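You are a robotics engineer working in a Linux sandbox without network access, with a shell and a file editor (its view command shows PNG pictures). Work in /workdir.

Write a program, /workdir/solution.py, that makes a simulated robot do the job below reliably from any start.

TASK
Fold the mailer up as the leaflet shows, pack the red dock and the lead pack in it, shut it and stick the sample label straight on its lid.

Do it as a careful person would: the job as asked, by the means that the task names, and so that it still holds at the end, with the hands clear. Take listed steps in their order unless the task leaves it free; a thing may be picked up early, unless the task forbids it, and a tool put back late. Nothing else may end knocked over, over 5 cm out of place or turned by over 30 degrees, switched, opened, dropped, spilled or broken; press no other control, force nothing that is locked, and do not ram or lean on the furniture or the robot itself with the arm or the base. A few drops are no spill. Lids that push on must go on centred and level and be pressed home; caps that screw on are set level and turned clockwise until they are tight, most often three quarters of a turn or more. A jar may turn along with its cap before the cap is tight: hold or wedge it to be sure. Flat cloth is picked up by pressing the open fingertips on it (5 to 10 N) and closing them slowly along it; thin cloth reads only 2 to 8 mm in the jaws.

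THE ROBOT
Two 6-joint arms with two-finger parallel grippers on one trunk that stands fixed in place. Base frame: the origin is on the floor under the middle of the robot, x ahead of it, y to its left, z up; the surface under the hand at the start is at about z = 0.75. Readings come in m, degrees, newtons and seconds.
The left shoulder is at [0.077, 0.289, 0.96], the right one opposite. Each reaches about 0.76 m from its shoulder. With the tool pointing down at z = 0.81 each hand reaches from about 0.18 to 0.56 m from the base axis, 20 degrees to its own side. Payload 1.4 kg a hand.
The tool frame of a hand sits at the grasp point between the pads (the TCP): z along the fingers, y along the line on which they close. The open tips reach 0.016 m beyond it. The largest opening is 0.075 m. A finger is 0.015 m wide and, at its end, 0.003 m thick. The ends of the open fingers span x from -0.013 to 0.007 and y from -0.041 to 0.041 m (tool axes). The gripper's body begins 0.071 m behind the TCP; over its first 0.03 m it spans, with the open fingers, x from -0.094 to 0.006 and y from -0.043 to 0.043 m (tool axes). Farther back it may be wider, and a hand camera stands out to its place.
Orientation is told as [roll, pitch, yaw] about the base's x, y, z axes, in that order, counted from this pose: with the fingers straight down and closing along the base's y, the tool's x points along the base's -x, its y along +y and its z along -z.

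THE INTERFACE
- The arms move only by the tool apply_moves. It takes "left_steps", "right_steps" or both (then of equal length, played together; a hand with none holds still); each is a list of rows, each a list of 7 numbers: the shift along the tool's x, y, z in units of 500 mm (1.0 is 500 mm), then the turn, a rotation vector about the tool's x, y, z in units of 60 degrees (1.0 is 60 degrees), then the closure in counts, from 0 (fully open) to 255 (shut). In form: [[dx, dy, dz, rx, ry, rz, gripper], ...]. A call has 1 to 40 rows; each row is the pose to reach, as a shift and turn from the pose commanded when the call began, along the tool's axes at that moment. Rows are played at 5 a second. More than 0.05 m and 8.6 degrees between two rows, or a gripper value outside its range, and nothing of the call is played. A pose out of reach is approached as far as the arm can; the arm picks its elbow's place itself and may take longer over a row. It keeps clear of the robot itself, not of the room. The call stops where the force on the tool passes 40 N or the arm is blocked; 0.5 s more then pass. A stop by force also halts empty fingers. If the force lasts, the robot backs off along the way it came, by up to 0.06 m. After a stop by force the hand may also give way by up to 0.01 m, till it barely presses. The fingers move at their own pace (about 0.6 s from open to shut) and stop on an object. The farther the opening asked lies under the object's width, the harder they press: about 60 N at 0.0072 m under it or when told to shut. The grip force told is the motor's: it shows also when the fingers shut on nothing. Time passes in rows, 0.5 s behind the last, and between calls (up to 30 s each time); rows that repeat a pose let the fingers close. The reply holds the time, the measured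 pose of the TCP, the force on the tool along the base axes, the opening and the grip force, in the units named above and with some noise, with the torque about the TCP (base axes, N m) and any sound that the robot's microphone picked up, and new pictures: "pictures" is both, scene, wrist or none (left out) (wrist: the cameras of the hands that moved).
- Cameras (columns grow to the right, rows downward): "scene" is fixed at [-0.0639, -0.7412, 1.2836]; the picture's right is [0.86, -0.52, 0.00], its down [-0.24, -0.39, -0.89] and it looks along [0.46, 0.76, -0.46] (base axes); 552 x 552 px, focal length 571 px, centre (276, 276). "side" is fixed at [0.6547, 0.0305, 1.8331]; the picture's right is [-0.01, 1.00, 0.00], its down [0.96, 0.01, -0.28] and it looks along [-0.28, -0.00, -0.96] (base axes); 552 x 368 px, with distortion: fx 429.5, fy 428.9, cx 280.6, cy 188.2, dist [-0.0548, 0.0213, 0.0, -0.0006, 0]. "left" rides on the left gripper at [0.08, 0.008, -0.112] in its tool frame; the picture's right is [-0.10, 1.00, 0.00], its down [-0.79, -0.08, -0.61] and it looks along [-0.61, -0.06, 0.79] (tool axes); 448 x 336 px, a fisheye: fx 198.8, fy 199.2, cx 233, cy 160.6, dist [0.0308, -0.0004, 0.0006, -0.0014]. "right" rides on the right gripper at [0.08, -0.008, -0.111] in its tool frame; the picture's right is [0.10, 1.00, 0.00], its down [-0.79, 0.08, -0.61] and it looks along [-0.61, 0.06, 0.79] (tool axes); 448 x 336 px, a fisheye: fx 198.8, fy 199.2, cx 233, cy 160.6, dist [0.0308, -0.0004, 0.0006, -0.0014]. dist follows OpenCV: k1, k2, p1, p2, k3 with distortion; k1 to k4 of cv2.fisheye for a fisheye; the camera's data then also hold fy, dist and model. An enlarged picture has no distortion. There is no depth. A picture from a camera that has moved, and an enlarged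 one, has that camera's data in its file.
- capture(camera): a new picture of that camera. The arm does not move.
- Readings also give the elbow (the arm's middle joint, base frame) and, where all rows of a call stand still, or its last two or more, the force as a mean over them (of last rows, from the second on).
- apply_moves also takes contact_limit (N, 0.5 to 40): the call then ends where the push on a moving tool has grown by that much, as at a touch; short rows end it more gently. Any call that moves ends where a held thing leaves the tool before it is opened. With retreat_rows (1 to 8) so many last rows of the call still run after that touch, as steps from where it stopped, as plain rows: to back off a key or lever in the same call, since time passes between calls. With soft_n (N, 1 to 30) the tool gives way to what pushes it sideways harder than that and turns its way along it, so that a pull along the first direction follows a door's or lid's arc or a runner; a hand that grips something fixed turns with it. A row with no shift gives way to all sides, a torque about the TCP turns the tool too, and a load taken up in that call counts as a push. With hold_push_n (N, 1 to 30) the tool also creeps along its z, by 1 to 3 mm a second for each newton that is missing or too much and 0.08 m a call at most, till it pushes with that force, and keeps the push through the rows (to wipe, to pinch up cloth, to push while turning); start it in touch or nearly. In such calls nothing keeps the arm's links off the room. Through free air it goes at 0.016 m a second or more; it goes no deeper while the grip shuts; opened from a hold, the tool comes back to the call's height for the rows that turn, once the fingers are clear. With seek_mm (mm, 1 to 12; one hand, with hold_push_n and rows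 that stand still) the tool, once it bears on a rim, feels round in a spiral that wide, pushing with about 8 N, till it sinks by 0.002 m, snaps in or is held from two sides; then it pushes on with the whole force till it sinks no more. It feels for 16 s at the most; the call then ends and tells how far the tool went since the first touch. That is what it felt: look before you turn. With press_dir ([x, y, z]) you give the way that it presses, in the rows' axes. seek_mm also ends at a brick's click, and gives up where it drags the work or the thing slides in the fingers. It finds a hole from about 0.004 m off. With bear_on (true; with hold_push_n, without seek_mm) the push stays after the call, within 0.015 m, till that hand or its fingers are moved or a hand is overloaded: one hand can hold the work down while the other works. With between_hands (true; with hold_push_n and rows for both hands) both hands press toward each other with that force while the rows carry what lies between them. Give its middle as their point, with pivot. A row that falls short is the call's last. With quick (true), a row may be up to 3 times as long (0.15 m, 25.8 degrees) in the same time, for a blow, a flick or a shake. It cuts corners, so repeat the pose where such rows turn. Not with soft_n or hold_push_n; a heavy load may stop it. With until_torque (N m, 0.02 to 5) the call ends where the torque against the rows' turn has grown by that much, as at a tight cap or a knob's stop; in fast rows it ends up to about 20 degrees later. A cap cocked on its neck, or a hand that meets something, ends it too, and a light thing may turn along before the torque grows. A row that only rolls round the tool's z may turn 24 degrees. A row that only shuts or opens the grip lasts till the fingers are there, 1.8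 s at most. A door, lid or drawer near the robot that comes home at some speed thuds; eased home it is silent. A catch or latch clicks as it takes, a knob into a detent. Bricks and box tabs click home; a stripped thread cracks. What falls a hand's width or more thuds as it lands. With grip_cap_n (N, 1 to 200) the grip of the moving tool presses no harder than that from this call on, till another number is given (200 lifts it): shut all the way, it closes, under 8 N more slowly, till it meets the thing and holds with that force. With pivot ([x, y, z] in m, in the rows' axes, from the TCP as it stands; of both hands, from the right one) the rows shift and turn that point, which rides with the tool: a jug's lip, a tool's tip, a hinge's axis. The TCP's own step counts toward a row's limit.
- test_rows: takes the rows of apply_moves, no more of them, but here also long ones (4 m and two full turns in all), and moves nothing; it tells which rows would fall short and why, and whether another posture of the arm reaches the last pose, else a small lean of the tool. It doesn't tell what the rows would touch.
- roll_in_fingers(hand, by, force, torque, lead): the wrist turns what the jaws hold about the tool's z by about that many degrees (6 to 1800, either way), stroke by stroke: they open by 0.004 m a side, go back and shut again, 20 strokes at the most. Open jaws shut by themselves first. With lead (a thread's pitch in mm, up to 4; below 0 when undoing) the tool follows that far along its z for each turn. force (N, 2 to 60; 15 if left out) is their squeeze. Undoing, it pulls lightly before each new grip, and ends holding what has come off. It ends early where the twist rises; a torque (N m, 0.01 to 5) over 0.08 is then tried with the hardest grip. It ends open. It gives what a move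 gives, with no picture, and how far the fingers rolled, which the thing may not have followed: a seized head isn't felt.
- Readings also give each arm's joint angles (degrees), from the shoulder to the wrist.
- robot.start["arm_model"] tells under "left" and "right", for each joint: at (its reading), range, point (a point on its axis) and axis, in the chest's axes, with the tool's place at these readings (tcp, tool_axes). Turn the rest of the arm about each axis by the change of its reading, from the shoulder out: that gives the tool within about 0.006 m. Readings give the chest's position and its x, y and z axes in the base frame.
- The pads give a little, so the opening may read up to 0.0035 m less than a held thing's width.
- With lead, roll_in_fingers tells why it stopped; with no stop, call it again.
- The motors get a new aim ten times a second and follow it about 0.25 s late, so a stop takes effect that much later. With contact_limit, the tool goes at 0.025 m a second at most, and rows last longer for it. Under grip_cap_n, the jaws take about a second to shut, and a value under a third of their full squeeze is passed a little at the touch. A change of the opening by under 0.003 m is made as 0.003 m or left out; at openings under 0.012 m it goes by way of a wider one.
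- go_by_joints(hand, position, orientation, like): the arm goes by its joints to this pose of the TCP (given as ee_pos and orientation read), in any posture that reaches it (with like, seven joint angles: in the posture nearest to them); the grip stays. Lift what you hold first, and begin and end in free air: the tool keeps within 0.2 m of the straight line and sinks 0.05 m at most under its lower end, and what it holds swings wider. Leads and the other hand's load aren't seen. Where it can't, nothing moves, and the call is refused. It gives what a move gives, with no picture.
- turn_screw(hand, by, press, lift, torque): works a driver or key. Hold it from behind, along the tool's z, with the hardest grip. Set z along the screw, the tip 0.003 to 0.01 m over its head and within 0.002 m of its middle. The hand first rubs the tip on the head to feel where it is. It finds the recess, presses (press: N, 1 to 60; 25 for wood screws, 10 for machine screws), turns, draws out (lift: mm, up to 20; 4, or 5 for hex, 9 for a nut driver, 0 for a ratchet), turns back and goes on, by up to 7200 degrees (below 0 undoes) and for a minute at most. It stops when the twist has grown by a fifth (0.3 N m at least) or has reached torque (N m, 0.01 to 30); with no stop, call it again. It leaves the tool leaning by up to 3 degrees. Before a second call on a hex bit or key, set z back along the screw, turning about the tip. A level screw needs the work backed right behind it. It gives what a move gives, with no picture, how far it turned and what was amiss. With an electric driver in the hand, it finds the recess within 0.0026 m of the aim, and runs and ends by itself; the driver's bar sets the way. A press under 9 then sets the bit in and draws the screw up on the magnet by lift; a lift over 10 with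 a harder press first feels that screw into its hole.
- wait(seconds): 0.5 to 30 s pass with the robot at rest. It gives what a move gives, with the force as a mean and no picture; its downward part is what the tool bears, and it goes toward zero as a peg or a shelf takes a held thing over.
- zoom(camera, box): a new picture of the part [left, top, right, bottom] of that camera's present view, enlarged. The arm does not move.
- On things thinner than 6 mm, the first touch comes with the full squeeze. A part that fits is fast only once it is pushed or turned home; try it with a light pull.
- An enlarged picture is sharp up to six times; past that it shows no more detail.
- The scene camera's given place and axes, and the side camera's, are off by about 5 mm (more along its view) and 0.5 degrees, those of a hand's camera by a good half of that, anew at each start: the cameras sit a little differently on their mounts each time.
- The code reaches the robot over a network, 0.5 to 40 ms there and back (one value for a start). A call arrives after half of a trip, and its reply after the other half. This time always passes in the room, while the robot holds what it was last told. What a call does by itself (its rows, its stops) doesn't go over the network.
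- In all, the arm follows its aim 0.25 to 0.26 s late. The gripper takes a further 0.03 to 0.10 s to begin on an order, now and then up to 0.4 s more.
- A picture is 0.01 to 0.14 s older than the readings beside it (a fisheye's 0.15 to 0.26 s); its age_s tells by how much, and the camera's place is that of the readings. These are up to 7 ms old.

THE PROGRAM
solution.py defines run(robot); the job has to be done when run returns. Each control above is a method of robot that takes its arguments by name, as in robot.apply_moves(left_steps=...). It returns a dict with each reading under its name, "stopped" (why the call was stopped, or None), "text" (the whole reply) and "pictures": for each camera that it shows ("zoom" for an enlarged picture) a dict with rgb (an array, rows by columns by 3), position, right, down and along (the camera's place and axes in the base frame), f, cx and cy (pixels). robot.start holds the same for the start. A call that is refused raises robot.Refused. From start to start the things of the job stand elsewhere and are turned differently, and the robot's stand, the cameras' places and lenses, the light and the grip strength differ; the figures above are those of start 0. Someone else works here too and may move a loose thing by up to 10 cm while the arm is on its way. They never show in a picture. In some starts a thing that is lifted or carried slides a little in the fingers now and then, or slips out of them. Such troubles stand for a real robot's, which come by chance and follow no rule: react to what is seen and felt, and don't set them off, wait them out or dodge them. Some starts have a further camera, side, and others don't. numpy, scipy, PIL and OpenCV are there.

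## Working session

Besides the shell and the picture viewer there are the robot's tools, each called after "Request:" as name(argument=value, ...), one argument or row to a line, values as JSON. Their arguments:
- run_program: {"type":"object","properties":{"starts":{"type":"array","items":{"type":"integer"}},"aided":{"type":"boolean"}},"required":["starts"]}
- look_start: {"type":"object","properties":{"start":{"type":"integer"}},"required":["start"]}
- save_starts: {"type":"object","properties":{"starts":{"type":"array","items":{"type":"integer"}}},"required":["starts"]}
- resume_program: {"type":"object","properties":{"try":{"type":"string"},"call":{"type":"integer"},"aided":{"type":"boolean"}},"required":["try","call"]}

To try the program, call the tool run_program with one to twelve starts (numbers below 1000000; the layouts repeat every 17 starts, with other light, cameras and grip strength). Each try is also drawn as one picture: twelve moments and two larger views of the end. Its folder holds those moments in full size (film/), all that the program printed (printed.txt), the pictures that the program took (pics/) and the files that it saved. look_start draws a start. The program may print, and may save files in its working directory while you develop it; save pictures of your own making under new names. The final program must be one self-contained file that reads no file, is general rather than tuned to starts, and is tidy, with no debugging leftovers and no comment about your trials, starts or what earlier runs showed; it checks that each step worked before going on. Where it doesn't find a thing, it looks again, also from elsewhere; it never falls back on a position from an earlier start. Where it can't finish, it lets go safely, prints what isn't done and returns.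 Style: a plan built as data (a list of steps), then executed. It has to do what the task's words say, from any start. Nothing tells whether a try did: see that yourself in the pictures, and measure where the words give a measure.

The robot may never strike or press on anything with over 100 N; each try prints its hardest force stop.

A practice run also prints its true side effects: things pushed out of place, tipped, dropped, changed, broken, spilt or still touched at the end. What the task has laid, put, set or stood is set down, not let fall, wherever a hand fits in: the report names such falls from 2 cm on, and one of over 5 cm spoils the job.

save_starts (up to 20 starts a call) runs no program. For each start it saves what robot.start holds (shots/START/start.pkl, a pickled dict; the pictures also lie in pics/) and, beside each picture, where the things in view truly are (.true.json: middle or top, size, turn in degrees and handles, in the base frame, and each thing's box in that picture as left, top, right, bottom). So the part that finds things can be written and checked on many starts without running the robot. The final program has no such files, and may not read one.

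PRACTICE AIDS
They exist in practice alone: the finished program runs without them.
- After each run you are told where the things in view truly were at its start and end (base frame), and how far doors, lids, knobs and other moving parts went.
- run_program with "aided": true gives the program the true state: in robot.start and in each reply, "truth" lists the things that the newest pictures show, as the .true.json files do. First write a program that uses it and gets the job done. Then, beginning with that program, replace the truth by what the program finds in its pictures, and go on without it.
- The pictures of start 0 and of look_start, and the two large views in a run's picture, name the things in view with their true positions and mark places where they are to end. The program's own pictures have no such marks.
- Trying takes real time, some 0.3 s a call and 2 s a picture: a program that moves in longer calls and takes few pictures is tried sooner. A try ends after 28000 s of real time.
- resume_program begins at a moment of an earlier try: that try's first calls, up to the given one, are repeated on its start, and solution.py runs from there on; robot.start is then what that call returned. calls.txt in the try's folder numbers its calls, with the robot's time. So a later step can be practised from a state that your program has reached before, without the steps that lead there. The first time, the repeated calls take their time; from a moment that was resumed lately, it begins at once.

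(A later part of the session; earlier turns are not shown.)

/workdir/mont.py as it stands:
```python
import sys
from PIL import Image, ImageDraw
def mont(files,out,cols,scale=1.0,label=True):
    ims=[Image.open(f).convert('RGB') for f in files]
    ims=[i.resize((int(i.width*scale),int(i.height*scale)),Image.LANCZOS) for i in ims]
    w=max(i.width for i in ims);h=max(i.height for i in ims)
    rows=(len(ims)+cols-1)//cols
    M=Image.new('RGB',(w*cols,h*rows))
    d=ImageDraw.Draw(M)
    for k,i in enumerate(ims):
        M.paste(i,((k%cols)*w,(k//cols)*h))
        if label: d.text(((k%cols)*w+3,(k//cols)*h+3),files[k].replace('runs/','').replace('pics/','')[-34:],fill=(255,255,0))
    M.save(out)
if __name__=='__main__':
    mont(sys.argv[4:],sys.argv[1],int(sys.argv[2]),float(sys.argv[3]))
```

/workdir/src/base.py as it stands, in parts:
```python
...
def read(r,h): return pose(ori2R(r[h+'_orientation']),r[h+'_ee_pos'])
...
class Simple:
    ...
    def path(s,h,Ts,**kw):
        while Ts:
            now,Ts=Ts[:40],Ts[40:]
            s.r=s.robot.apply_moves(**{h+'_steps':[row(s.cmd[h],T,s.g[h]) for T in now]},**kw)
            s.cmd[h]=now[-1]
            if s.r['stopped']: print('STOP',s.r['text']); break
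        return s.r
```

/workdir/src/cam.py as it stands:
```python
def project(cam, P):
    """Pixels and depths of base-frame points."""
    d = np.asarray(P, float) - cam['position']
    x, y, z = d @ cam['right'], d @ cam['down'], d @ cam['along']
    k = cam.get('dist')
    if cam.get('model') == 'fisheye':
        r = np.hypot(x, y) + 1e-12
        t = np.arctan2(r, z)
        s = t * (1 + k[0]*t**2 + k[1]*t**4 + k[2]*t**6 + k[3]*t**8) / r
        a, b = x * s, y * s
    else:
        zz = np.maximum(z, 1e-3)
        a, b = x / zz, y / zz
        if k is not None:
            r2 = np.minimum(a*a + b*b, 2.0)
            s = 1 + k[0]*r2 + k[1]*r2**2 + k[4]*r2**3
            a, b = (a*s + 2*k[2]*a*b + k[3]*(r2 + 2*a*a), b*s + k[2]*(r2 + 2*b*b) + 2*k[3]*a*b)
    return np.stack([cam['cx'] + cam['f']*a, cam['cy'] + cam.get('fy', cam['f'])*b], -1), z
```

```bash
cd /workdir; mkdir -p old; cp src/base.py old/base_simple.py; cat > src/a_geom.py <<'EOF'
import numpy as np
import cv2
from scipy.ndimage import map_coordinates
from scipy.optimize import least_squares
from scipy.spatial.transform import Rotation

# ---------------------------------------------------------------- geometry
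TABLE_Z = 0.75
DOWN = np.diag([-1.0, 1.0, -1.0])
EX, EY, EZ = np.eye(3)


class Trouble(Exception):
    """A step that could not be done."""


def rv(v):
    """Rotation matrix of a rotation vector."""
    a = np.linalg.norm(v)
    if a < 1e-12:
        return np.eye(3)
    K = np.array([[0, -v[2], v[1]], [v[2], 0, -v[0]], [-v[1], v[0], 0]]) / a
    return np.eye(3) + np.sin(a) * K + (1 - np.cos(a)) * K @ K


def rot(axis, degrees):
    return rv(np.asarray(axis, float) * np.radians(degrees))


def log_rot(R):
    return Rotation.from_matrix(R).as_rotvec()


def pose(R, p):
    T = np.eye(4)
    T[:3, :3], T[:3, 3] = R, p
    return T


def shift(p):
    return pose(np.eye(3), p)


def turn_about(point, axis, degrees):
    R = rot(axis, degrees)
    return pose(R, point - R @ point)


def inv(T):
    return pose(T[:3, :3].T, -T[:3, :3].T @ T[:3, 3])


def apply(T, P):
    return np.asarray(P, float) @ T[:3, :3].T + T[:3, 3]


def blend(A, B, t):
    return pose(A[:3, :3] @ rv(t * log_rot(A[:3, :3].T @ B[:3, :3])), A[:3, 3] + t * (B[:3, 3] - A[:3, 3]))


def gap(A, B):
    """Distance (m) and angle (degrees) between two poses."""
    return np.linalg.norm(A[:3, 3] - B[:3, 3]), np.degrees(np.linalg.norm(log_rot(A[:3, :3].T @ B[:3, :3])))


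def unit(v):
    v = np.asarray(v, float)
    return v / np.linalg.norm(v, axis=-1, keepdims=True)


def mm(*v):
    return np.array(v, float) / 1000


def wrap(degrees, period=360):
    return (degrees + period / 2) % period - period / 2


def flat_pose(x, y, yaw, z=TABLE_Z):
    return pose(rot(EZ, yaw), [x, y, z])


def yaw_of(T):
    return np.degrees(np.arctan2(T[1, 0], T[0, 0]))


def tool_axes(roll, pitch, yaw):
    return rot(EZ, yaw) @ rot(EY, pitch) @ rot(EX, roll) @ DOWN


EOF
cat > src/b_kin.py <<'EOF'
# ---------------------------------------------------------------- arm model
SIDE = {'left': 1, 'right': -1}
JOINT_RANGE = np.radians([[-148, 173], [-88, 118], [2, 175], [-88, 88], [2, 178], [-118, 118]])
JOINT_REST = np.radians([20, 40, 80, 55, 90, 0])
FRICTION = np.radians([0.35, 1.1, 0.65, 0.68, 0.8, 0.65])   # how far a joint trails its command
BACKLASH = np.radians([0.19, 0.05, 0.06, 0.1, 0.12, 0.14])
TIP = mm(1, 0, 16)                                           # middle of the shut fingertips


def arm_chain(s):
    points = np.array([[.06, .3 * s, .9191], [.08, .3 * s, .96], [.08, .3 * s, 1.224],
                       [.02, .3 * s, 1.469], [-.0195, .3 * s, 1.543], [.02, .2647 * s, 1.543]])
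    axes = np.array([-s * EZ, EY, EY, EY, -s * EX, EY])
    return points, axes, pose([[1, 0, 0], [0, 0, -s], [0, s, 0]], [.064, .1337 * s, 1.543])


CHAIN = {hand: arm_chain(s) for hand, s in SIDE.items()}


def links(hand, q):
    """Tool pose, and a point on and the direction of each joint's axis."""
    points, axes, tool = CHAIN[hand]
    R, t = np.eye(3), np.zeros(3)
    P, A = np.empty((6, 3)), np.empty((6, 3))
    for j in range(6):
        P[j], A[j] = R @ points[j] + t, R @ axes[j]
        R = R @ rv(axes[j] * q[j])
        t = P[j] - R @ points[j]
    return pose(R, t) @ tool, P, A


def fk(hand, q):
    return links(hand, q)[0]


def ik(hand, T, q=JOINT_REST):
    """Joint angles for a tool pose, or None."""
    for _ in range(50):
        F, P, A = links(hand, q)
        e = np.r_[T[:3, 3] - F[:3, 3], 0.2 * log_rot(T[:3, :3] @ F[:3, :3].T)]
        if np.abs(e).max() < 2e-5:
            return q
        J = np.vstack([np.cross(A, F[:3, 3] - P).T, 0.2 * A.T])
        d = np.linalg.solve(J.T @ J + 1e-5 * np.eye(6), J.T @ e)
        q = q + d * min(1, 0.4 / np.abs(d).max())
    return None


def joint_margin(q):
    """Degrees left to the nearest joint stop, or to the stretched elbow."""
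    if q is None:
        return -180.0
    return np.degrees(min((q - JOINT_RANGE[:, 0]).min(), (JOINT_RANGE[:, 1] - q).min(), q[2] - np.radians(22)))


def gravity_load(hand, q):
    T, P, A = links(hand, q)
    masses = [((P[1] + P[2]) / 2, 1.2, 2), ((P[2] + P[3]) / 2, 1.0, 3), (P[4], 0.4, 4), (apply(T, mm(-44, 0, -110)), 0.9, 6)]
    load = np.zeros(6)
    for centre, mass, n in masses:
        d = centre - P[:n]
        load[:n] += 9.81 * mass * (d[:, 0] * A[:n, 1] - d[:, 1] * A[:n, 0])
    return load


EOF
cat > src/c_cam.py <<'EOF'
# ---------------------------------------------------------------- cameras
class View:
    """One picture with its camera."""

    def __init__(self, data):
        self.rgb = np.asarray(data['rgb'])
        axes = np.array([data['right'], data['down'], data['along']], float).T
        self.told = pose(Rotation.from_matrix(axes).as_matrix(), data['position'])
        self.T = self.told.copy()
        self.f = np.array([data['f'], data.get('fy', data['f'])], float)
        self.c = np.array([data['cx'], data['cy']], float) - 0.5
        self.dist = data.get('dist')
        self.fisheye = data.get('model') == 'fisheye'
        self.size = np.array(self.rgb.shape[1::-1])
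        self.smooth = cv2.GaussianBlur(self.rgb.astype(np.float32), (0, 0), 0.6)

    def project(self, P, T=None):
        T = self.T if T is None else T
        d = (np.asarray(P, float) - T[:3, 3]) @ T[:3, :3]
        xy, z, k = d[..., :2], d[..., 2:], self.dist
        if self.fisheye:
            r = np.linalg.norm(xy, axis=-1, keepdims=True) + 1e-12
            t = np.arctan2(r, z)
            u = np.minimum(t, 1.6) ** 2
            xy = xy / r * t * (1 + u * (k[0] + u * (k[1] + u * (k[2] + u * k[3]))))
        else:
            xy = xy / np.maximum(z, 1e-3)
            if k is not None:
                u = np.minimum((xy ** 2).sum(-1, keepdims=True), 2.0)
                xy = xy * (1 + u * (k[0] + u * (k[1] + u * k[4])))
        return self.c + self.f * xy

    def rays(self, uv):
        """Unit directions, in the camera's axes, of pixels."""
        seen = (np.asarray(uv, float) - self.c) / self.f
        r = np.linalg.norm(seen, axis=-1, keepdims=True) + 1e-12
        t, k = r, self.dist
        for _ in range(6 if k is not None else 0):
            u = np.minimum(t, 1.5) ** 2
            t = r / (1 + u * (k[0] + u * (k[1] + u * (k[2] + u * k[3] if self.fisheye else k[4]))))
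        if not self.fisheye:
            t = np.arctan(t)
        return np.concatenate([seen / r * np.sin(t), np.cos(t)], -1)

    def on_plane(self, uv, z):
        d = self.rays(uv) @ self.T[:3, :3].T
        return self.T[:3, 3] + d * ((z - self.T[2, 3]) / d[..., 2:])

    def inside(self, uv, margin=2):
        ok = ((uv > margin) & (uv < self.size - 1 - margin)).all(-1)
        if self.fisheye:
            ok &= np.linalg.norm(uv - self.size / 2, axis=-1) < 0.47 * self.size[0] - margin
        return ok

    def colours(self, uv):
        shape = uv.shape[:-1]
        at = [uv[..., 1].ravel(), uv[..., 0].ravel()]
        return np.stack([map_coordinates(self.smooth[..., k], at, order=1, mode='nearest') for k in range(3)], -1).reshape(shape + (3,))


def warmth(rgb):
    """About +0.2 on brown card, below 0 on the blue bench, near 0 on greys."""
    return (rgb[..., 0] - rgb[..., 2]) / (rgb.sum(-1) + 30)


def is_card(rgb):
    r, g, b = rgb[..., 0], rgb[..., 1], rgb[..., 2]
    return (warmth(rgb) > 0.08) & (g > 0.6 * r) & (r > g) & (r > 45)


def is_bench(rgb):
    return (warmth(rgb) < -0.06) & (rgb[..., 2] > 0.85 * rgb[..., 1])


EOF
cat > src/d_blank.py <<'EOF'
# ---------------------------------------------------------------- the mailer's die-cut (mm)
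# Mailer frame: origin under the middle of the floor, x toward the lid, y to the left.
CARD = 0.0016
FLOOR_X, FLOOR_Y, EAR_Y, WING_Y = 51.0, 80.9, 78.4, 72.7
LID_X, TUCK_X, TOP_Y, INNER_Y = 114.6, 214.6, 145.0, 149.6


def both_halves(half):
    return half + [(x, -y) for x, y in half[::-1]]


def die_cut():
    """name: (parent, point on the crease, axis of the fold, outline)."""
    notch = [(-114.6 + 11 * np.cos(a), 11 * np.sin(a)) for a in np.radians([15, 50, 90])]
    ear = [(53, EAR_Y), (53, 121), (57.5, 125.1), (97, 125), (111.5, 100.3), (113, EAR_Y)]
    wing = [(117.3, WING_Y), (118.5, 82), (121.7, 90.4), (127, 99.3), (136.3, 109.5), (147, 119),
            (159.3, 128.1), (189.7, 128.1), (209.7, WING_Y)]
    cut = {
        'floor': (None, (0, 0), EY, both_halves([(-FLOOR_X, FLOOR_Y), (FLOOR_X, FLOOR_Y)])),
        'front': ('floor', (-FLOOR_X, 0), EY, both_halves(notch + [(-LID_X, EAR_Y), (-FLOOR_X, EAR_Y)])),
        'back': ('floor', (FLOOR_X, 0), -EY, both_halves([(FLOOR_X, EAR_Y), (LID_X, EAR_Y)])),
        'lid': ('back', (LID_X, 0), -EY, both_halves([(LID_X, WING_Y), (TUCK_X, WING_Y)])),
        'tuck': ('lid', (TUCK_X, 0), -EY, both_halves([(TUCK_X, 68.4), (251, 68.4), (259.3, 66.7), (267, 61.2), (271.3, 54), (273, 46)])),
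    }
    for name, s in SIDE.items():
        def side(parent, y, outline):
            return parent, (0, s * y), s * EX, [(a, s * b) for a, b in outline]
        cut['front ear ' + name] = side('front', EAR_Y, [(-x, y) for x, y in ear])
        cut['back ear ' + name] = side('back', EAR_Y, ear)
        cut['wing ' + name] = side('lid', WING_Y, wing)
        cut['outer ' + name] = side('floor', FLOOR_Y, [(-52, FLOOR_Y), (-52, TOP_Y), (52, TOP_Y), (52, FLOOR_Y)])
        cut['top ' + name] = side('outer ' + name, TOP_Y, [(-48.5, TOP_Y), (-48.3, INNER_Y), (48.3, INNER_Y), (48.5, TOP_Y)])
        cut['inner ' + name] = side('top ' + name, INNER_Y, [(-48.3, INNER_Y), (-45.3, 211.6), (-10.8, 211.6), (-7.5, 213.4),
                                                             (7.5, 213.4), (10.8, 211.6), (45.3, 211.6), (48.3, INNER_Y)])
    return {name: (parent, np.r_[mm(*at), CARD / 2], axis, np.c_[np.array(outline) / 1000, np.full(len(outline), CARD / 2)])
            for name, (parent, at, axis, outline) in cut.items()}


PANELS = die_cut()


def panel_poses(M, folds):
    """Where each panel is, as a move of its place in the flat blank."""
    poses = {}
    for name, (parent, at, axis, _) in PANELS.items():
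        poses[name] = M if parent is None else poses[parent] @ turn_about(at, axis, folds.get(name, 0.0))
    return poses


def blank_mask(step, reach):
    n = int(round(reach / step))
    mask = np.zeros((2 * n + 1, 2 * n + 1), np.uint8)
    for _, _, _, outline in PANELS.values():
        cv2.fillPoly(mask, [np.round((outline[:, 1::-1] / step + n) * 16).astype(np.int32)], 1, shift=4)
    return mask


def edge_samples(outline, spacing):
    """Points along an outline with their directions and outward normals."""
    centre, samples = outline.mean(0), []
    for a, b in zip(outline, np.roll(outline, -1, 0)):
        length = np.linalg.norm(b - a)
        if length > 0.007:
            along = (b - a) / length
            out = np.cross(along, EZ)
            out *= np.sign(out @ (a - centre))
            n = max(1, int(length / spacing))
            samples += [(a + (b - a) * (k + 0.5) / n, along, out) for k in range(n)]
    return np.array(samples).reshape(-1, 3, 3)


def blank_rim():
    samples = np.concatenate([edge_samples(outline, 0.005) for _, _, _, outline in PANELS.values()])
    beyond = np.round((samples[:, 0, :2] + 0.004 * samples[:, 2, :2]) / 0.001).astype(int) + 300
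    return samples[blank_mask(0.001, 0.3)[beyond[:, 0], beyond[:, 1]] == 0]


RIM = blank_rim()


def find_blank(views):
    """Rough pose of the flat blank and how well it matches (1 at best)."""
    step = 0.005
    xs, ys = np.arange(-0.3, 1.2, step), np.arange(-0.9, 0.9, step)
    grid = np.stack(np.meshgrid(xs, ys, [TABLE_Z], indexing='ij'), -1)[:, :, 0]
    total, weight = np.zeros(grid.shape[:2]), np.zeros(grid.shape[:2])
    for view in views:
        uv = view.project(grid)
        rgb, seen = view.colours(uv), view.inside(uv)
        card, bench = is_card(rgb) & seen, is_bench(rgb) & seen
        total += card * 1.0 - bench
        weight += card | bench
    evidence = (total / np.maximum(weight, 1)).astype(np.float32)
    mask = blank_mask(step, 0.32).astype(np.float32)
    around = cv2.dilate(mask, cv2.getStructuringElement(cv2.MORPH_ELLIPSE, (13, 13))) - mask
    pattern, n = (mask / mask.sum() - around / around.sum()) / 2, len(mask) // 2
    best = (-1, None)
    for yaw in range(-120, 121, 3):
        turned = cv2.warpAffine(pattern, cv2.getRotationMatrix2D((n, n), yaw, 1), pattern.shape)
        _, score, _, (j, i) = cv2.minMaxLoc(cv2.matchTemplate(evidence, turned, cv2.TM_CCORR))
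        if score > best[0]:
            best = (score, flat_pose(xs[i + n], ys[j + n], yaw))
    return best[1], best[0]


def camera_from_blank(view, M, searches=(28, 20, 14, 9, 6, 4, 3)):
    """The camera's pose against the flat blank's rim, or None."""
    P, along, out = apply(M, RIM[:, 0]), RIM[:, 1] @ M[:3, :3].T, RIM[:, 2] @ M[:3, :3].T
    T = view.T.copy()
    for reach in searches:
        uv = view.project(P, T)
        normal = unit((view.project(P + 0.001 * along, T) - uv)[:, ::-1] * [-1, 1])
        normal *= np.sign(((view.project(P + 0.001 * out, T) - uv) * normal).sum(1))[:, None]
        s = np.arange(-reach - 3, reach + 3.1, 0.5)
        line = uv[:, None] + normal[:, None] * s[:, None]
        rgb = view.colours(line)
        drop = rgb[:, 5:-7, 0] - rgb[:, 7:-5, 0]
        rim = is_card(rgb[:, :-12]) & is_bench(rgb[:, 12:]) & view.inside(line[:, 6:-6], 4)
        k = np.where(rim, drop, -1).argmax(1)
        i = np.arange(len(k))
        good = rim[i, k] & (k > 0) & (k < drop.shape[1] - 1)
        if good.sum() < 50:
            return None
        i, k, normal = i[good], k[good], normal[good]
        a, b, c = drop[i, k - 1], drop[i, k], drop[i, k + 1]
        found = uv[i] + normal * (s[k + 6] + 0.5 * np.clip(0.5 * (a - c) / (a - 2 * b + c - 1e-6), -1, 1))[:, None]

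        def misfit(x):
            return ((view.project(P[i], T @ pose(rv(x[:3]), x[3:])) - found) * normal).sum(1)
        for _ in range(3):
            r = misfit(np.zeros(6))
            J = np.stack([(misfit(d) - r) / 1e-5 for d in 1e-5 * np.eye(6)], 1)
            w = 1 / (1 + (4 * r / reach) ** 2)
            x = -np.linalg.solve(J.T @ (J * w[:, None]) + np.diag([1e2] * 3 + [1e4] * 3), J.T @ (w * r))
            T = T @ pose(rv(x[:3]), x[3:])
    return T if np.median(np.abs(r)) < 0.5 else None


EOF
cat > exp/t_blank.py <<'EOF'
import glob,pickle,json,os,time
for f in sorted(glob.glob('src/[a-d]_*.py')): exec(open(f).read())
np.set_printoptions(precision=3,suppress=True,linewidth=170)
for i in sorted(int(x) for x in os.listdir('shots')):
    s=pickle.load(open(f'shots/{i}/start.pkl','rb'));T={}
    for f in glob.glob(f'shots/{i}/pics/*.true.json'):
        for t in json.load(open(f))['things']: T[t['name']]=t
    m=T['mailer'];V={k:View(v) for k,v in s['pictures'].items()};o=[]
    t=time.time()
    for use in (V.keys(),['scene','left','right']):
        M,sc=find_blank([V[k] for k in use]);o+=[((M[:2,3]-m['centre'][:2])*1e3).round(0),round(yaw_of(M)-m['yaw']-90),round(sc,2)]
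    print(i,*o,[k for k in V if camera_from_blank(V[k],M) is not None],round(time.time()-t,1))
EOF
python3 exp/t_blank.py
```

```text
0 [-2. -1.] 1 0.74 [ -2. -16.] 1 0.68 ['scene', 'right', 'left', 'side'] 0.7
1 [5. 2.] -1 0.7 [5. 2.] -1 0.67 ['scene', 'right', 'left', 'side'] 0.6
2 [-13.  -8.] -2 0.85 [-13. -13.] 1 0.84 ['scene', 'right', 'left', 'side'] 0.8
3 [-5. -1.] 0 0.87 [-5. -1.] 0 0.85 ['scene', 'right', 'left', 'side'] 0.9
4 [4. 2.] 0 0.72 [-6.  2.] 0 0.66 ['scene', 'right', 'left', 'side'] 0.9
5 [ 2. -2.] -2 0.73 [ 2. -7.] -2 0.68 ['scene', 'right', 'left', 'side'] 0.9
6 [3. 0.] -1 0.79 [3. 5.] -1 0.75 ['scene', 'right', 'left', 'side'] 0.8
7 [2. 3.] 0 0.82 [ 2. -2.] 3 0.8 ['scene', 'right', 'left', 'side'] 0.6
8 [ 3. -3.] 2 0.72 [ 3. -3.] 2 0.71 ['scene', 'right', 'left', 'side'] 0.9
9 [-3.  0.] 0 0.87 [-3. -5.] 0 0.85 ['scene', 'right', 'left', 'side'] 0.9
10 [-8.  1.] -1 0.74 [-8.  1.] -1 0.71 ['scene', 'right', 'left', 'side'] 0.9
11 [1. 4.] -2 0.73 [1. 4.] -2 0.71 ['scene', 'right', 'left', 'side'] 0.9
12 [0. 1.] 0 0.8 [0. 1.] 0 0.77 ['scene', 'right', 'left', 'side'] 0.9
13 [2. 7.] 0 0.84 [-3.  7.] 0 0.81 ['scene', 'right', 'left', 'side'] 0.8
14 [8. 1.] 0 0.71 [8. 1.] 0 0.67 ['scene', 'right', 'left', 'side'] 0.8
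15 [-4. -3.] -1 0.84 [-4. -3.] -1 0.83 ['scene', 'right', 'left', 'side'] 0.8
16 [-1.  3.] -1 0.71 [-1.  3.] -1 0.7 ['scene', 'left', 'side'] 0.8
17 [ -2. -26.] -2 0.65 [-27. -56.] 1 0.67 ['scene', 'right', 'left', 'side'] 0.9
18 [5. 2.] -1 0.74 [10.  2.] -1 0.72 ['scene', 'right', 'left', 'side'] 0.9
19 [-8. -9.] 1 0.84 [-13.  -9.] 1 0.86 ['scene', 'right', 'left', 'side'] 0.9
20 [-5. -1.] 0 0.89 [-5.  4.] 0 0.89 ['scene', 'right', 'left', 'side'] 0.6
21 [ 4. 12.] 0 0.69 [ 9. 12.] 3 0.65 ['scene', 'right', 'left', 'side'] 0.6
22 [-3. -2.] -2 0.75 [-3. -7.] 1 0.69 ['scene', 'right', 'left', 'side'] 0.7
33 [14. -2.] -1 0.73 [14. -7.] -1 0.72 ['scene', 'right', 'left', 'side'] 0.6
50 [ 9. -2.] -1 0.74 [ 9. -2.] -1 0.72 ['scene', 'left', 'side'] 0.6
101 [ 9. -2.] -1 0.7 [ 9. -2.] -1 0.7 ['scene', 'right', 'left', 'side'] 0.6
202 [ 1. 12.] -1 0.67 [ 1. 17.] -1 0.66 ['scene', 'right', 'left', 'side'] 0.6
303 [13.  2.] 0 0.76 [13.  2.] 0 0.75 ['scene', 'right', 'left', 'side'] 0.9
404 [2. 7.] 0 0.82 [2. 7.] 0 0.78 ['scene', 'right', 'left', 'side'] 0.9
505 [ -5. -14.] 0 0.74 [  0. -24.] 0 0.69 ['scene', 'right', 'left', 'side'] 0.8
1006 [0. 4.] 0 0.89 [0. 4.] 0 0.89 ['scene', 'right', 'left', 'side'] 0.8
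2007 [5. 7.] -1 0.69 [5. 7.] -1 0.67 ['scene', 'right', 'left', 'side'] 0.8
30008 [ 0. -1.] 0 0.9 [ 0. -1.] 0 0.89 ['scene', 'right', 'left', 'side'] 0.8
40009 [ 3. -8.] 2 0.68 [8. 2.] 2 0.65 ['scene', 'right', 'left', 'side'] 0.9
500010 [12. -9.] -1 0.74 [ 17. -19.] -1 0.71 ['scene', 'right', 'left', 'side'] 0.9
600011 [2. 2.] -3 0.74 [ 2. -8.] -3 0.69 ['scene', 'right', 'left', 'side'] 0.8
700012 [ 0. -1.] 0 0.84 [  5. -11.] 0 0.83 ['scene', 'right', 'left', 'side'] 0.6
```

```bash
cd /workdir; cat > src/e_rig.py <<'EOF'
# ---------------------------------------------------------------- motion
OPEN, SHUT = 0.075, 0.0
SAG = np.radians([0, 0.1, 0.22, 0.2, 0.5, 0])      # play of each joint per N m of gravity load


class Arm:
    """One arm: its readings, its command, and how its true pose differs from what is read."""

    def __init__(self, hand, reading):
        self.hand, self.s = hand, SIDE[hand]
        self.offset = np.zeros(6)
        self.lean = np.zeros(6)
        self.mount = np.eye(4)
        self.opening = OPEN
        self.update(reading)
        self.command = self.told.copy()
        self.aim = self.q.copy()

    def update(self, reading):
        h = self.hand
        self.told = pose(tool_axes(*reading[h + '_orientation']), reading[h + '_ee_pos'])
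        q = np.radians(np.array(reading[h + '_joint angles'], float)[[0, 1, 3, 4, 5, 6]])
        exact = ik(h, self.told, q)
        self.q = exact if exact is not None and np.abs(exact - q).max() < 0.01 else q
        self.width = reading[h + '_gripper_width']
        self.force = np.array(reading[h + '_contact_force'], float)

    def error(self, q, lean):
        return self.offset + SAG * gravity_load(self.hand, q) - BACKLASH * lean

    def true_pose(self, q, lean):
        return fk(self.hand, q + self.error(q, lean)) @ shift(TIP)

    @property
    def pose(self):
        """True pose of the tool, with its origin between the fingertips."""
        return self.true_pose(self.q, self.lean)

    @property
    def goal(self):
        return self.true_pose(self.aim, self.lean)

    def solve(self, T, near=None):
        """Joint readings at which the fingertips truly are at T, or None."""
        near = self.aim if near is None else near
        q = ik(self.hand, T @ shift(-TIP), near)
        return None if q is None else q - self.error(q, 0.0)

    def margin(self, T):
        return joint_margin(self.solve(T, JOINT_REST))

    def rows(self, track):
        """Rows for a list of (joint angles, opening); each joint is led by its friction."""
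        rows, start, last = [], inv(self.command), self.q
        for q, opening in track:
            self.lean = np.clip(self.lean + (q - last) / np.radians(0.2), -1, 1)
            self.command = fk(self.hand, q + (FRICTION + BACKLASH) * self.lean)
            D = start @ self.command
            rows.append([*map(float, D[:3, 3] / 0.5), *map(float, np.degrees(log_rot(D[:3, :3])) / 60),
                         float(np.clip(255 * (1 - opening / OPEN), 0, 255))])
            last = self.aim = q
            self.opening = opening
        return rows


class Rig:
    """Both arms and the cameras."""

    def __init__(self, robot):
        self.robot = robot
        self.reply = robot.start
        self.arms = {hand: Arm(hand, robot.start) for hand in SIDE}
        self.left, self.right = self.arms['left'], self.arms['right']

    def call(self, name, **arguments):
        reply = getattr(self.robot, name)(**arguments)
        if 'left_ee_pos' in reply:
            self.reply = reply
            for arm in self.arms.values():
                arm.update(reply)
        return reply

    def track(self, arm, poses, step=0.028, turn=5.0, opening=None):
        """Joint angles row by row along straight lines through the poses."""
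        track, last, q = [], arm.goal, arm.aim
        opening = arm.opening if opening is None else opening
        for T in poses:
            distance, angle = gap(last, T)
            n = int(np.ceil(max(distance / step, angle / turn, 1e-6)))
            for k in range(1, n + 1):
                q = arm.solve(blend(last, T, k / n), q)
                if joint_margin(q) < 1.5:
                    raise Trouble('the %s hand cannot reach %s' % (arm.hand, np.round(T[:3, 3], 3)))
                track.append((q, opening))
            last = T
        return track

    def swing(self, arm, T, opening=None):
        """Joint angles row by row, evenly from where the arm is to T."""
        q = arm.solve(T, JOINT_REST)
        if joint_margin(q) < 1.5:
            raise Trouble('the %s hand cannot reach %s' % (arm.hand, np.round(T[:3, 3], 3)))
        probes = [fk(arm.hand, arm.aim + (q - arm.aim) * t) for t in np.linspace(0, 1, 9)]
        distance, angle = np.max([gap(A, B) for A, B in zip(probes, probes[1:])], 0) * 8
        n = int(np.ceil(max(distance / 0.028, angle / 5.0, 1)))
        return [(arm.aim + (q - arm.aim) * k / n, arm.opening if opening is None else opening) for k in range(1, n + 1)]

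    def play(self, tracks, rest=0, **options):
        """Plays the tracks of one or both arms together; the shorter one is stretched."""
        n = max(map(len, tracks.values()))
        tracks = {arm: [t[min(len(t) - 1, k * len(t) // n)] for k in range(n + rest)] for arm, t in tracks.items()}
        for k in range(0, n + rest, 40):
            steps = {arm.hand + '_steps': arm.rows(t[k:k + 40]) for arm, t in tracks.items()}
            reply = self.call('apply_moves', **steps, **options)
            if reply['stopped'] or 'short' in reply['text']:
                raise Trouble('a move was stopped: %s' % reply['text'][-400:])
        return reply

    def move(self, arm, *poses, step=0.028, turn=5.0, opening=None, rest=0, **options):
        return self.play({arm: self.track(arm, poses, step, turn, opening)}, rest, **options)

    def grip(self, arm, opening, **options):
        arm_rows = [[0.0] * 6 + [float(np.clip(255 * (1 - opening / OPEN), 0, 255))]] * 3
        arm.opening = opening
        return self.call('apply_moves', **{arm.hand + '_steps': arm_rows}, **options)

    def settle(self, arm, tolerance=0.0012, tries=4):
        """Nudges each joint until the free hand is where it was sent."""
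        goal = arm.goal
        lead = ik(arm.hand, arm.command, arm.q)
        for _ in range(tries):
            if gap(arm.pose, goal)[0] < tolerance:
                break
            miss = arm.aim - arm.q
            onward = miss * arm.lean > 0
            back = ~onward & (np.abs(miss) > np.radians([0.1, 0.1, 0.12, 0.25, 0.3, 0.5]))
            lead = np.where(back, arm.aim + 0.9 * FRICTION * np.sign(miss), lead + miss * onward)
            arm.lean = np.where(back, np.sign(miss), arm.lean)
            D, arm.command = inv(arm.command) @ fk(arm.hand, lead), fk(arm.hand, lead)
            row = [*map(float, D[:3, 3] / 0.5), *map(float, np.degrees(log_rot(D[:3, :3])) / 60),
                   float(np.clip(255 * (1 - arm.opening / OPEN), 0, 255))]
            self.call('apply_moves', **{arm.hand + '_steps': [row]})

    def hand_view(self, arm, box=None):
        """A picture from a hand at rest, placed by the arm's true pose."""
        if box is None:
            view = View(self.call('capture', camera=arm.hand)['pictures'][arm.hand])
        else:
            view = View(self.call('zoom', camera=arm.hand, box=[int(v) for v in box])['pictures']['zoom'])
        view.T = arm.pose @ arm.mount @ inv(fk(arm.hand, arm.q) @ shift(TIP)) @ view.told
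        return view


EOF
cat > exp/dev.py <<'EOF'
import pickle, os
np.set_printoptions(precision=3, suppress=True, linewidth=170)
def save(name,img): cv2.imwrite(name+'.png',np.ascontiguousarray(img[...,::-1]))
def fzoom(rig,cn,p,rad,name=None):
    V=View(rig.robot.start0['pictures'][cn]) if hasattr(rig.robot,'start0') else rig.fixed[cn]
    u,v=V.project(p);k=V.f[0]*rad/np.linalg.norm(p-V.T[:3,3]);a=V.size[0]/V.size[1]
    r=rig.call('zoom',camera=cn,box=[int(max(0,u-k*a)),int(max(0,v-k)),int(min(V.size[0],u+k*a)),int(min(V.size[1],v+k))])
    if name: save(name,r['pictures']['zoom']['rgb'])
    return r
SHORT={'front wall':'front','back wall':'back','lid':'lid','tuck flap':'tuck'}
for _s in SIDE:
    SHORT.update({_s+' front ear':'front ear '+_s,_s+' back ear':'back ear '+_s,_s+' lid wing':'wing '+_s,_s+' outer wall':'outer '+_s,_s+' wall top':'top '+_s,_s+' inner wall':'inner '+_s})
def tfolds(r):
    return {SHORT.get(t['name'][7:],t['name']):t['now'] for t in r.get('truth',[]) if 'now' in t and t['name'].startswith('mailer')}
def tM(r):
    for t in r.get('truth',[]):
        if t['name']=='mailer': return t['centre'],t['yaw']+90,t['tilt']
def abbr(k): return ''.join(w[0] for w in k.split()).upper() if ' ' in k else k
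def tstr(r): return ' '.join('%s=%.0f'%(abbr(k),v) for k,v in sorted(tfolds(r).items()) if abs(v)>0.7)+' M=%s'%(tM(r),)
EOF
cat > exp/e4.py <<'EOF'
def run(robot):
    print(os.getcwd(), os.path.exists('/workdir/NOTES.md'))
    rig=Rig(robot);L,R=rig.left,rig.right
    rig.play({L:rig.swing(L,pose(tool_axes(0,0,20),[.36,.17,.88])),R:rig.swing(R,pose(tool_axes(0,0,-20),[.33,-.3,.92]))})
    for k in range(6):
        rig.move(L,L.goal@shift(np.random.default_rng(k).normal(0,0.015,3)))
        e=L.pose[:3,3]-L.goal[:3,3];t=rig.reply['t'];rig.settle(L);print(e*1e3,(L.pose[:3,3]-L.goal[:3,3])*1e3,rig.reply['t']-t)
    rig.move(L,pose(tool_axes(0,0,0),[.40,.03,.80]),rest=2)
    out=[]
    for o in(OPEN,0.04,SHUT):
        rig.grip(L,o);v=rig.hand_view(L,[148,95,316,221]);out.append((v,L.pose,L.width))
    # the left fingers seen by the right camera
    rig.move(L,pose(tool_axes(0,0,0),[.40,.03,.86]),opening=OPEN)
    rig.play({R:rig.swing(R,pose(tool_axes(0,-25,80),[.40,-.13,.81]))},rest=2)
    for o,yaw in((OPEN,0),(SHUT,0),(SHUT,-90),(0.03,-90),(SHUT,90)):
        rig.move(L,pose(tool_axes(0,0,yaw),[.40,.03,.84]),opening=o,rest=3)
        v=rig.hand_view(R);u=v.project(L.pose[:3,3]+[0,0,.03])
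        v=rig.hand_view(R,[u[0]-70,u[1]-52,u[0]+70,u[1]+53]);out.append((v,L.pose,L.width))
    pickle.dump([(v.__dict__,a,b) for v,a,b in out],open('log.pkl','wb'))
EOF
cat > mk.sh <<'EOF'
#!/bin/bash
# ./mk.sh exp/x.py : library + dev helpers + experiment
cd /workdir; cat src/[a-x]_*.py exp/dev.py "$@" > solution.py; python3 -m py_compile solution.py
EOF
rm src/base.py; mv src/cam.py src/kin.py old/; ./mk.sh exp/e4.py
```

```text
(no output)
```

Request:
run_program(
  starts=[9],
  aided=true,
)

```text
start 9: the program crashed; ended at 43 s after 49 calls; force stops 0; side effects: none; picture: runs/007_start9/film.png
truly, at the start (base frame, m): mailer middle [0.413, 0.03, 0.751], turned -87.0 degrees; red dock middle [0.404, -0.253, 0.779], turned 143.0 degrees; mailer inside top [0.417, 0.03, 0.752], turned -87.0 degrees; lead pack middle [0.344, -0.325, 0.765], turned 137.0 degrees; sample label middle [0.396, 0.39, 0.825], turned -60.0 degrees; mailer right inner wall middle [0.423, -0.15, 0.751], turned to -0.1 degrees (shut 90.0, open 0.0); sample tray middle [0.375, -0.288, 0.757], turned 140.0 degrees; mailer right wall top middle [0.421, -0.117, 0.751], turned to -0.1 degrees (shut 90.0, open 0.0); mailer right front ear middle [0.337, -0.075, 0.751], turned to 0.0 degrees (shut 90.0, open 0.0); mailer right outer wall middle [0.419, -0.083, 0.751], turned to 0.1 degrees (shut 90.0, open 0.0); mailer left front ear middle [0.327, 0.127, 0.751], turned to 0.0 degrees (shut 90.0, open 0.0); mailer front wall middle [0.331, 0.026, 0.751], turned to 0.0 degrees (shut 90.0, open 0.0); mailer right back ear middle [0.5, -0.066, 0.751], turned to -0.0 degrees (shut 90.0, open 0.0); mailer left outer wall middle [0.407, 0.143, 0.751], turned to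 0.0 degrees (shut 90.0, open 0.0); mailer left wall top middle [0.406, 0.177, 0.751], turned to -0.0 degrees (shut 90.0, open 0.0); mailer left inner wall middle [0.404, 0.211, 0.751], turned to -0.0 degrees (shut 90.0, open 0.0)
truly, at the end (base frame, m): mailer middle [0.413, 0.03, 0.751], turned -87.0 degrees; red dock middle [0.404, -0.253, 0.779], turned 143.0 degrees; mailer inside top [0.417, 0.03, 0.752], turned -87.0 degrees; lead pack middle [0.344, -0.325, 0.765], turned 137.0 degrees; sample label middle [0.396, 0.39, 0.825], turned -60.0 degrees; mailer right wall top middle [0.421, -0.117, 0.751], turned to -0.1 degrees (shut 90.0, open 0.0); mailer right inner wall middle [0.423, -0.15, 0.751], turned to -0.1 degrees (shut 90.0, open 0.0); mailer right outer wall middle [0.419, -0.083, 0.751], turned to 0.1 degrees (shut 90.0, open 0.0); mailer right front ear middle [0.337, -0.075, 0.751], turned to 0.0 degrees (shut 90.0, open 0.0); mailer front wall middle [0.331, 0.026, 0.751], turned to 0.0 degrees (shut 90.0, open 0.0); mailer right back ear middle [0.5, -0.066, 0.751], turned to -0.0 degrees (shut 90.0, open 0.0); mailer back wall middle [0.496, 0.035, 0.751], turned to -0.0 degrees (shut 90.0, open 0.0); mailer left outer wall middle [0.407, 0.143, 0.751], turned to 0.0 degrees (shut 90.0, open 0.0); mailer left front ear middle [0.327, 0.127, 0.751], turned to 0.0 degrees (shut 90.0, open 0.0); sample tray middle [0.375, -0.288, 0.757], turned 140.0 degrees; mailer left back ear middle [0.489, 0.135, 0.751], turned to -0.0 degrees (shut 90.0, open 0.0)
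truly, parts that move: mailer right inner wall turns from 90 (shut) to 0 (open) degrees: -0.1 at the start, -0.1 to -0.1 on the way, -0.1 at the end; mailer right wall top turns from 90 (shut) to 0 (open) degrees: -0.1 at the start, -0.1 to -0.1 on the way, -0.1 at the end; mailer right front ear turns from 90 (shut) to 0 (open) degrees: 0 at the start, 0 to 0 on the way, 0 at the end; mailer right outer wall turns from 90 (shut) to 0 (open) degrees: 0.1 at the start, 0.1 to 0.1 on the way, 0.1 at the end; mailer left front ear turns from 90 (shut) to 0 (open) degrees: 0 at the start, 0 to 0 on the way, 0 at the end; mailer front wall turns from 90 (shut) to 0 (open) degrees: 0 at the start, 0 to 0 on the way, 0 at the end; mailer right back ear turns from 90 (shut) to 0 (open) degrees: -0 at the start, -0 to -0 on the way, -0 at the end; mailer left outer wall turns from 90 (shut) to 0 (open) degrees: 0 at the start, 0 to 0 on the way, 0 at the end
/workdir/runs/007_start9 True
[-2.251  0.636 -0.513] [ 0.17  -0.092 -0.213] 2.8999999999999995
[-1.794  1.836 -1.529] [-1.249 -0.906 -0.392] 2.2
[-2.869  0.135 -2.154] [ 0.17  -0.091 -0.173] 1.4000000000000004
[-3.159 -0.924 -1.74 ] [-3.104  1.55  -0.005] 2.9000000000000004
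[-5.598  4.204 -3.757] [-1.18   0.422  0.576] 3.099999999999998
[-0.087 -1.065 -1.76 ] [-0.929 -0.634 -0.825] 2.8999999999999986
Traceback (most recent call last):
  File "solution.py", line 555, in run
    rig.move(L,pose(tool_axes(0,0,yaw),[.40,.03,.84]),opening=o,rest=3)
    ~~~~~~~~^^^^^^^^^^^^^^^^^^^^^^^^^^^^^^^^^^^^^^^^^^^^^^^^^^^^^^^^^^^
  File "solution.py", line 487, in move
    return self.play({arm: self.track(arm, poses, step, turn, opening)}, rest, **options)
                           ~~~~~~~~~~^^^^^^^^^^^^^^^^^^^^^^^^^^^^^^^^^
  File "solution.py", line 460, in track
    raise Trouble('the %s hand cannot reach %s' % (arm.hand, np.round(T[:3, 3], 3)))
<run_path>.Trouble: the left hand cannot reach [0.4  0.03 0.84]
```

```bash
cd /workdir; python3 mont.py v/a.png 3 1.2 runs/006_start9/pics/*zoom.png
```

```text
Traceback (most recent call last):
  File "/workdir/mont.py", line 15, in <module>
    mont(sys.argv[4:],sys.argv[1],int(sys.argv[2]),float(sys.argv[3]))
    ~~~~^^^^^^^^^^^^^^^^^^^^^^^^^^^^^^^^^^^^^^^^^^^^^^^^^^^^^^^^^^^^^^
  File "/workdir/mont.py", line 4, in mont
    ims=[Image.open(f).convert('RGB') for f in files]
         ~~~~~~~~~~^^^
FileNotFoundError: [Errno 2] No such file or directory: 'runs/006_start9/pics/*zoom.png'
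```

View /workdir/v/a.png

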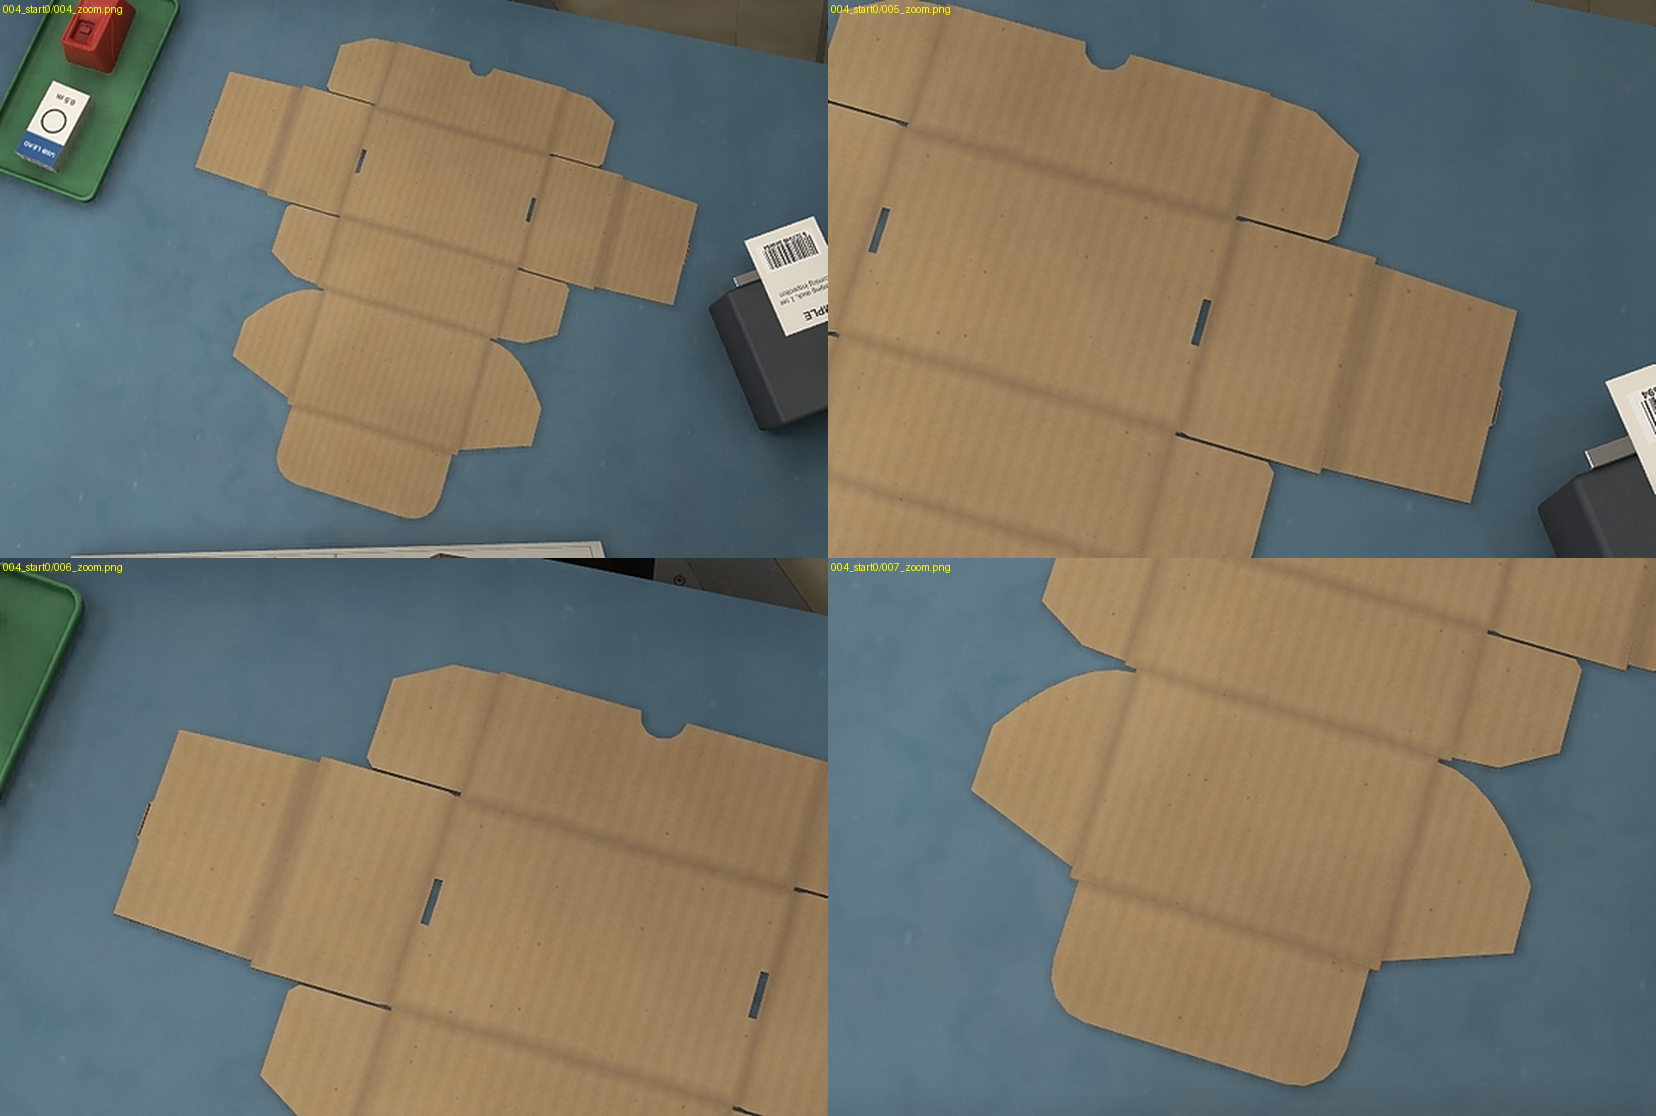

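```bash
cd /workdir; cat > last.sh <<'EOF'
#!/bin/bash
ls -d /workdir/runs/*/ | sort -V | tail -n ${1:-1} | head -1
EOF
chmod +x last.sh; python3 mont.py v/a.png 3 1.1 $(./last.sh)pics/*zoom.png; cat $(./last.sh)pics/*zoom.json | cut -c1-900
```

```text
{"position": [0.3204, 0.0365, 0.9353], "right": [0.1098, 0.9939, -0.0079], "down": [0.7698, -0.0801, 0.6333], "along": [0.6288, -0.0756, -0.7739], "f": 483.5, "cx": 226.7, "cy": 231.1, "age_s": 0.221}{"position": [0.3204, 0.0365, 0.9353], "right": [0.1095, 0.994, -0.0085], "down": [0.7699, -0.0795, 0.6333], "along": [0.6288, -0.0758, -0.7738], "f": 483.5, "cx": 226.7, "cy": 231.1, "age_s": 0.228}{"position": [0.3203, 0.0366, 0.9353], "right": [0.1093, 0.994, -0.0059], "down": [0.7703, -0.081, 0.6326], "along": [0.6283, -0.0736, -0.7745], "f": 483.5, "cx": 226.7, "cy": 231.1, "age_s": 0.245}{"position": [0.3933, -0.2514, 0.8967], "right": [-0.9949, 0.0769, -0.0649], "down": [-0.0235, 0.4484, 0.8935], "along": [0.0978, 0.8905, -0.4444], "f": 521.5, "cx": 192.3, "cy": -29.0, "age_s": 0.229}{"position": [0.3933, -0.2514, 0.8967], "right": [-0.9949, 0.0769, -0.0649], "down": [-0.0235, 0.4484,
```

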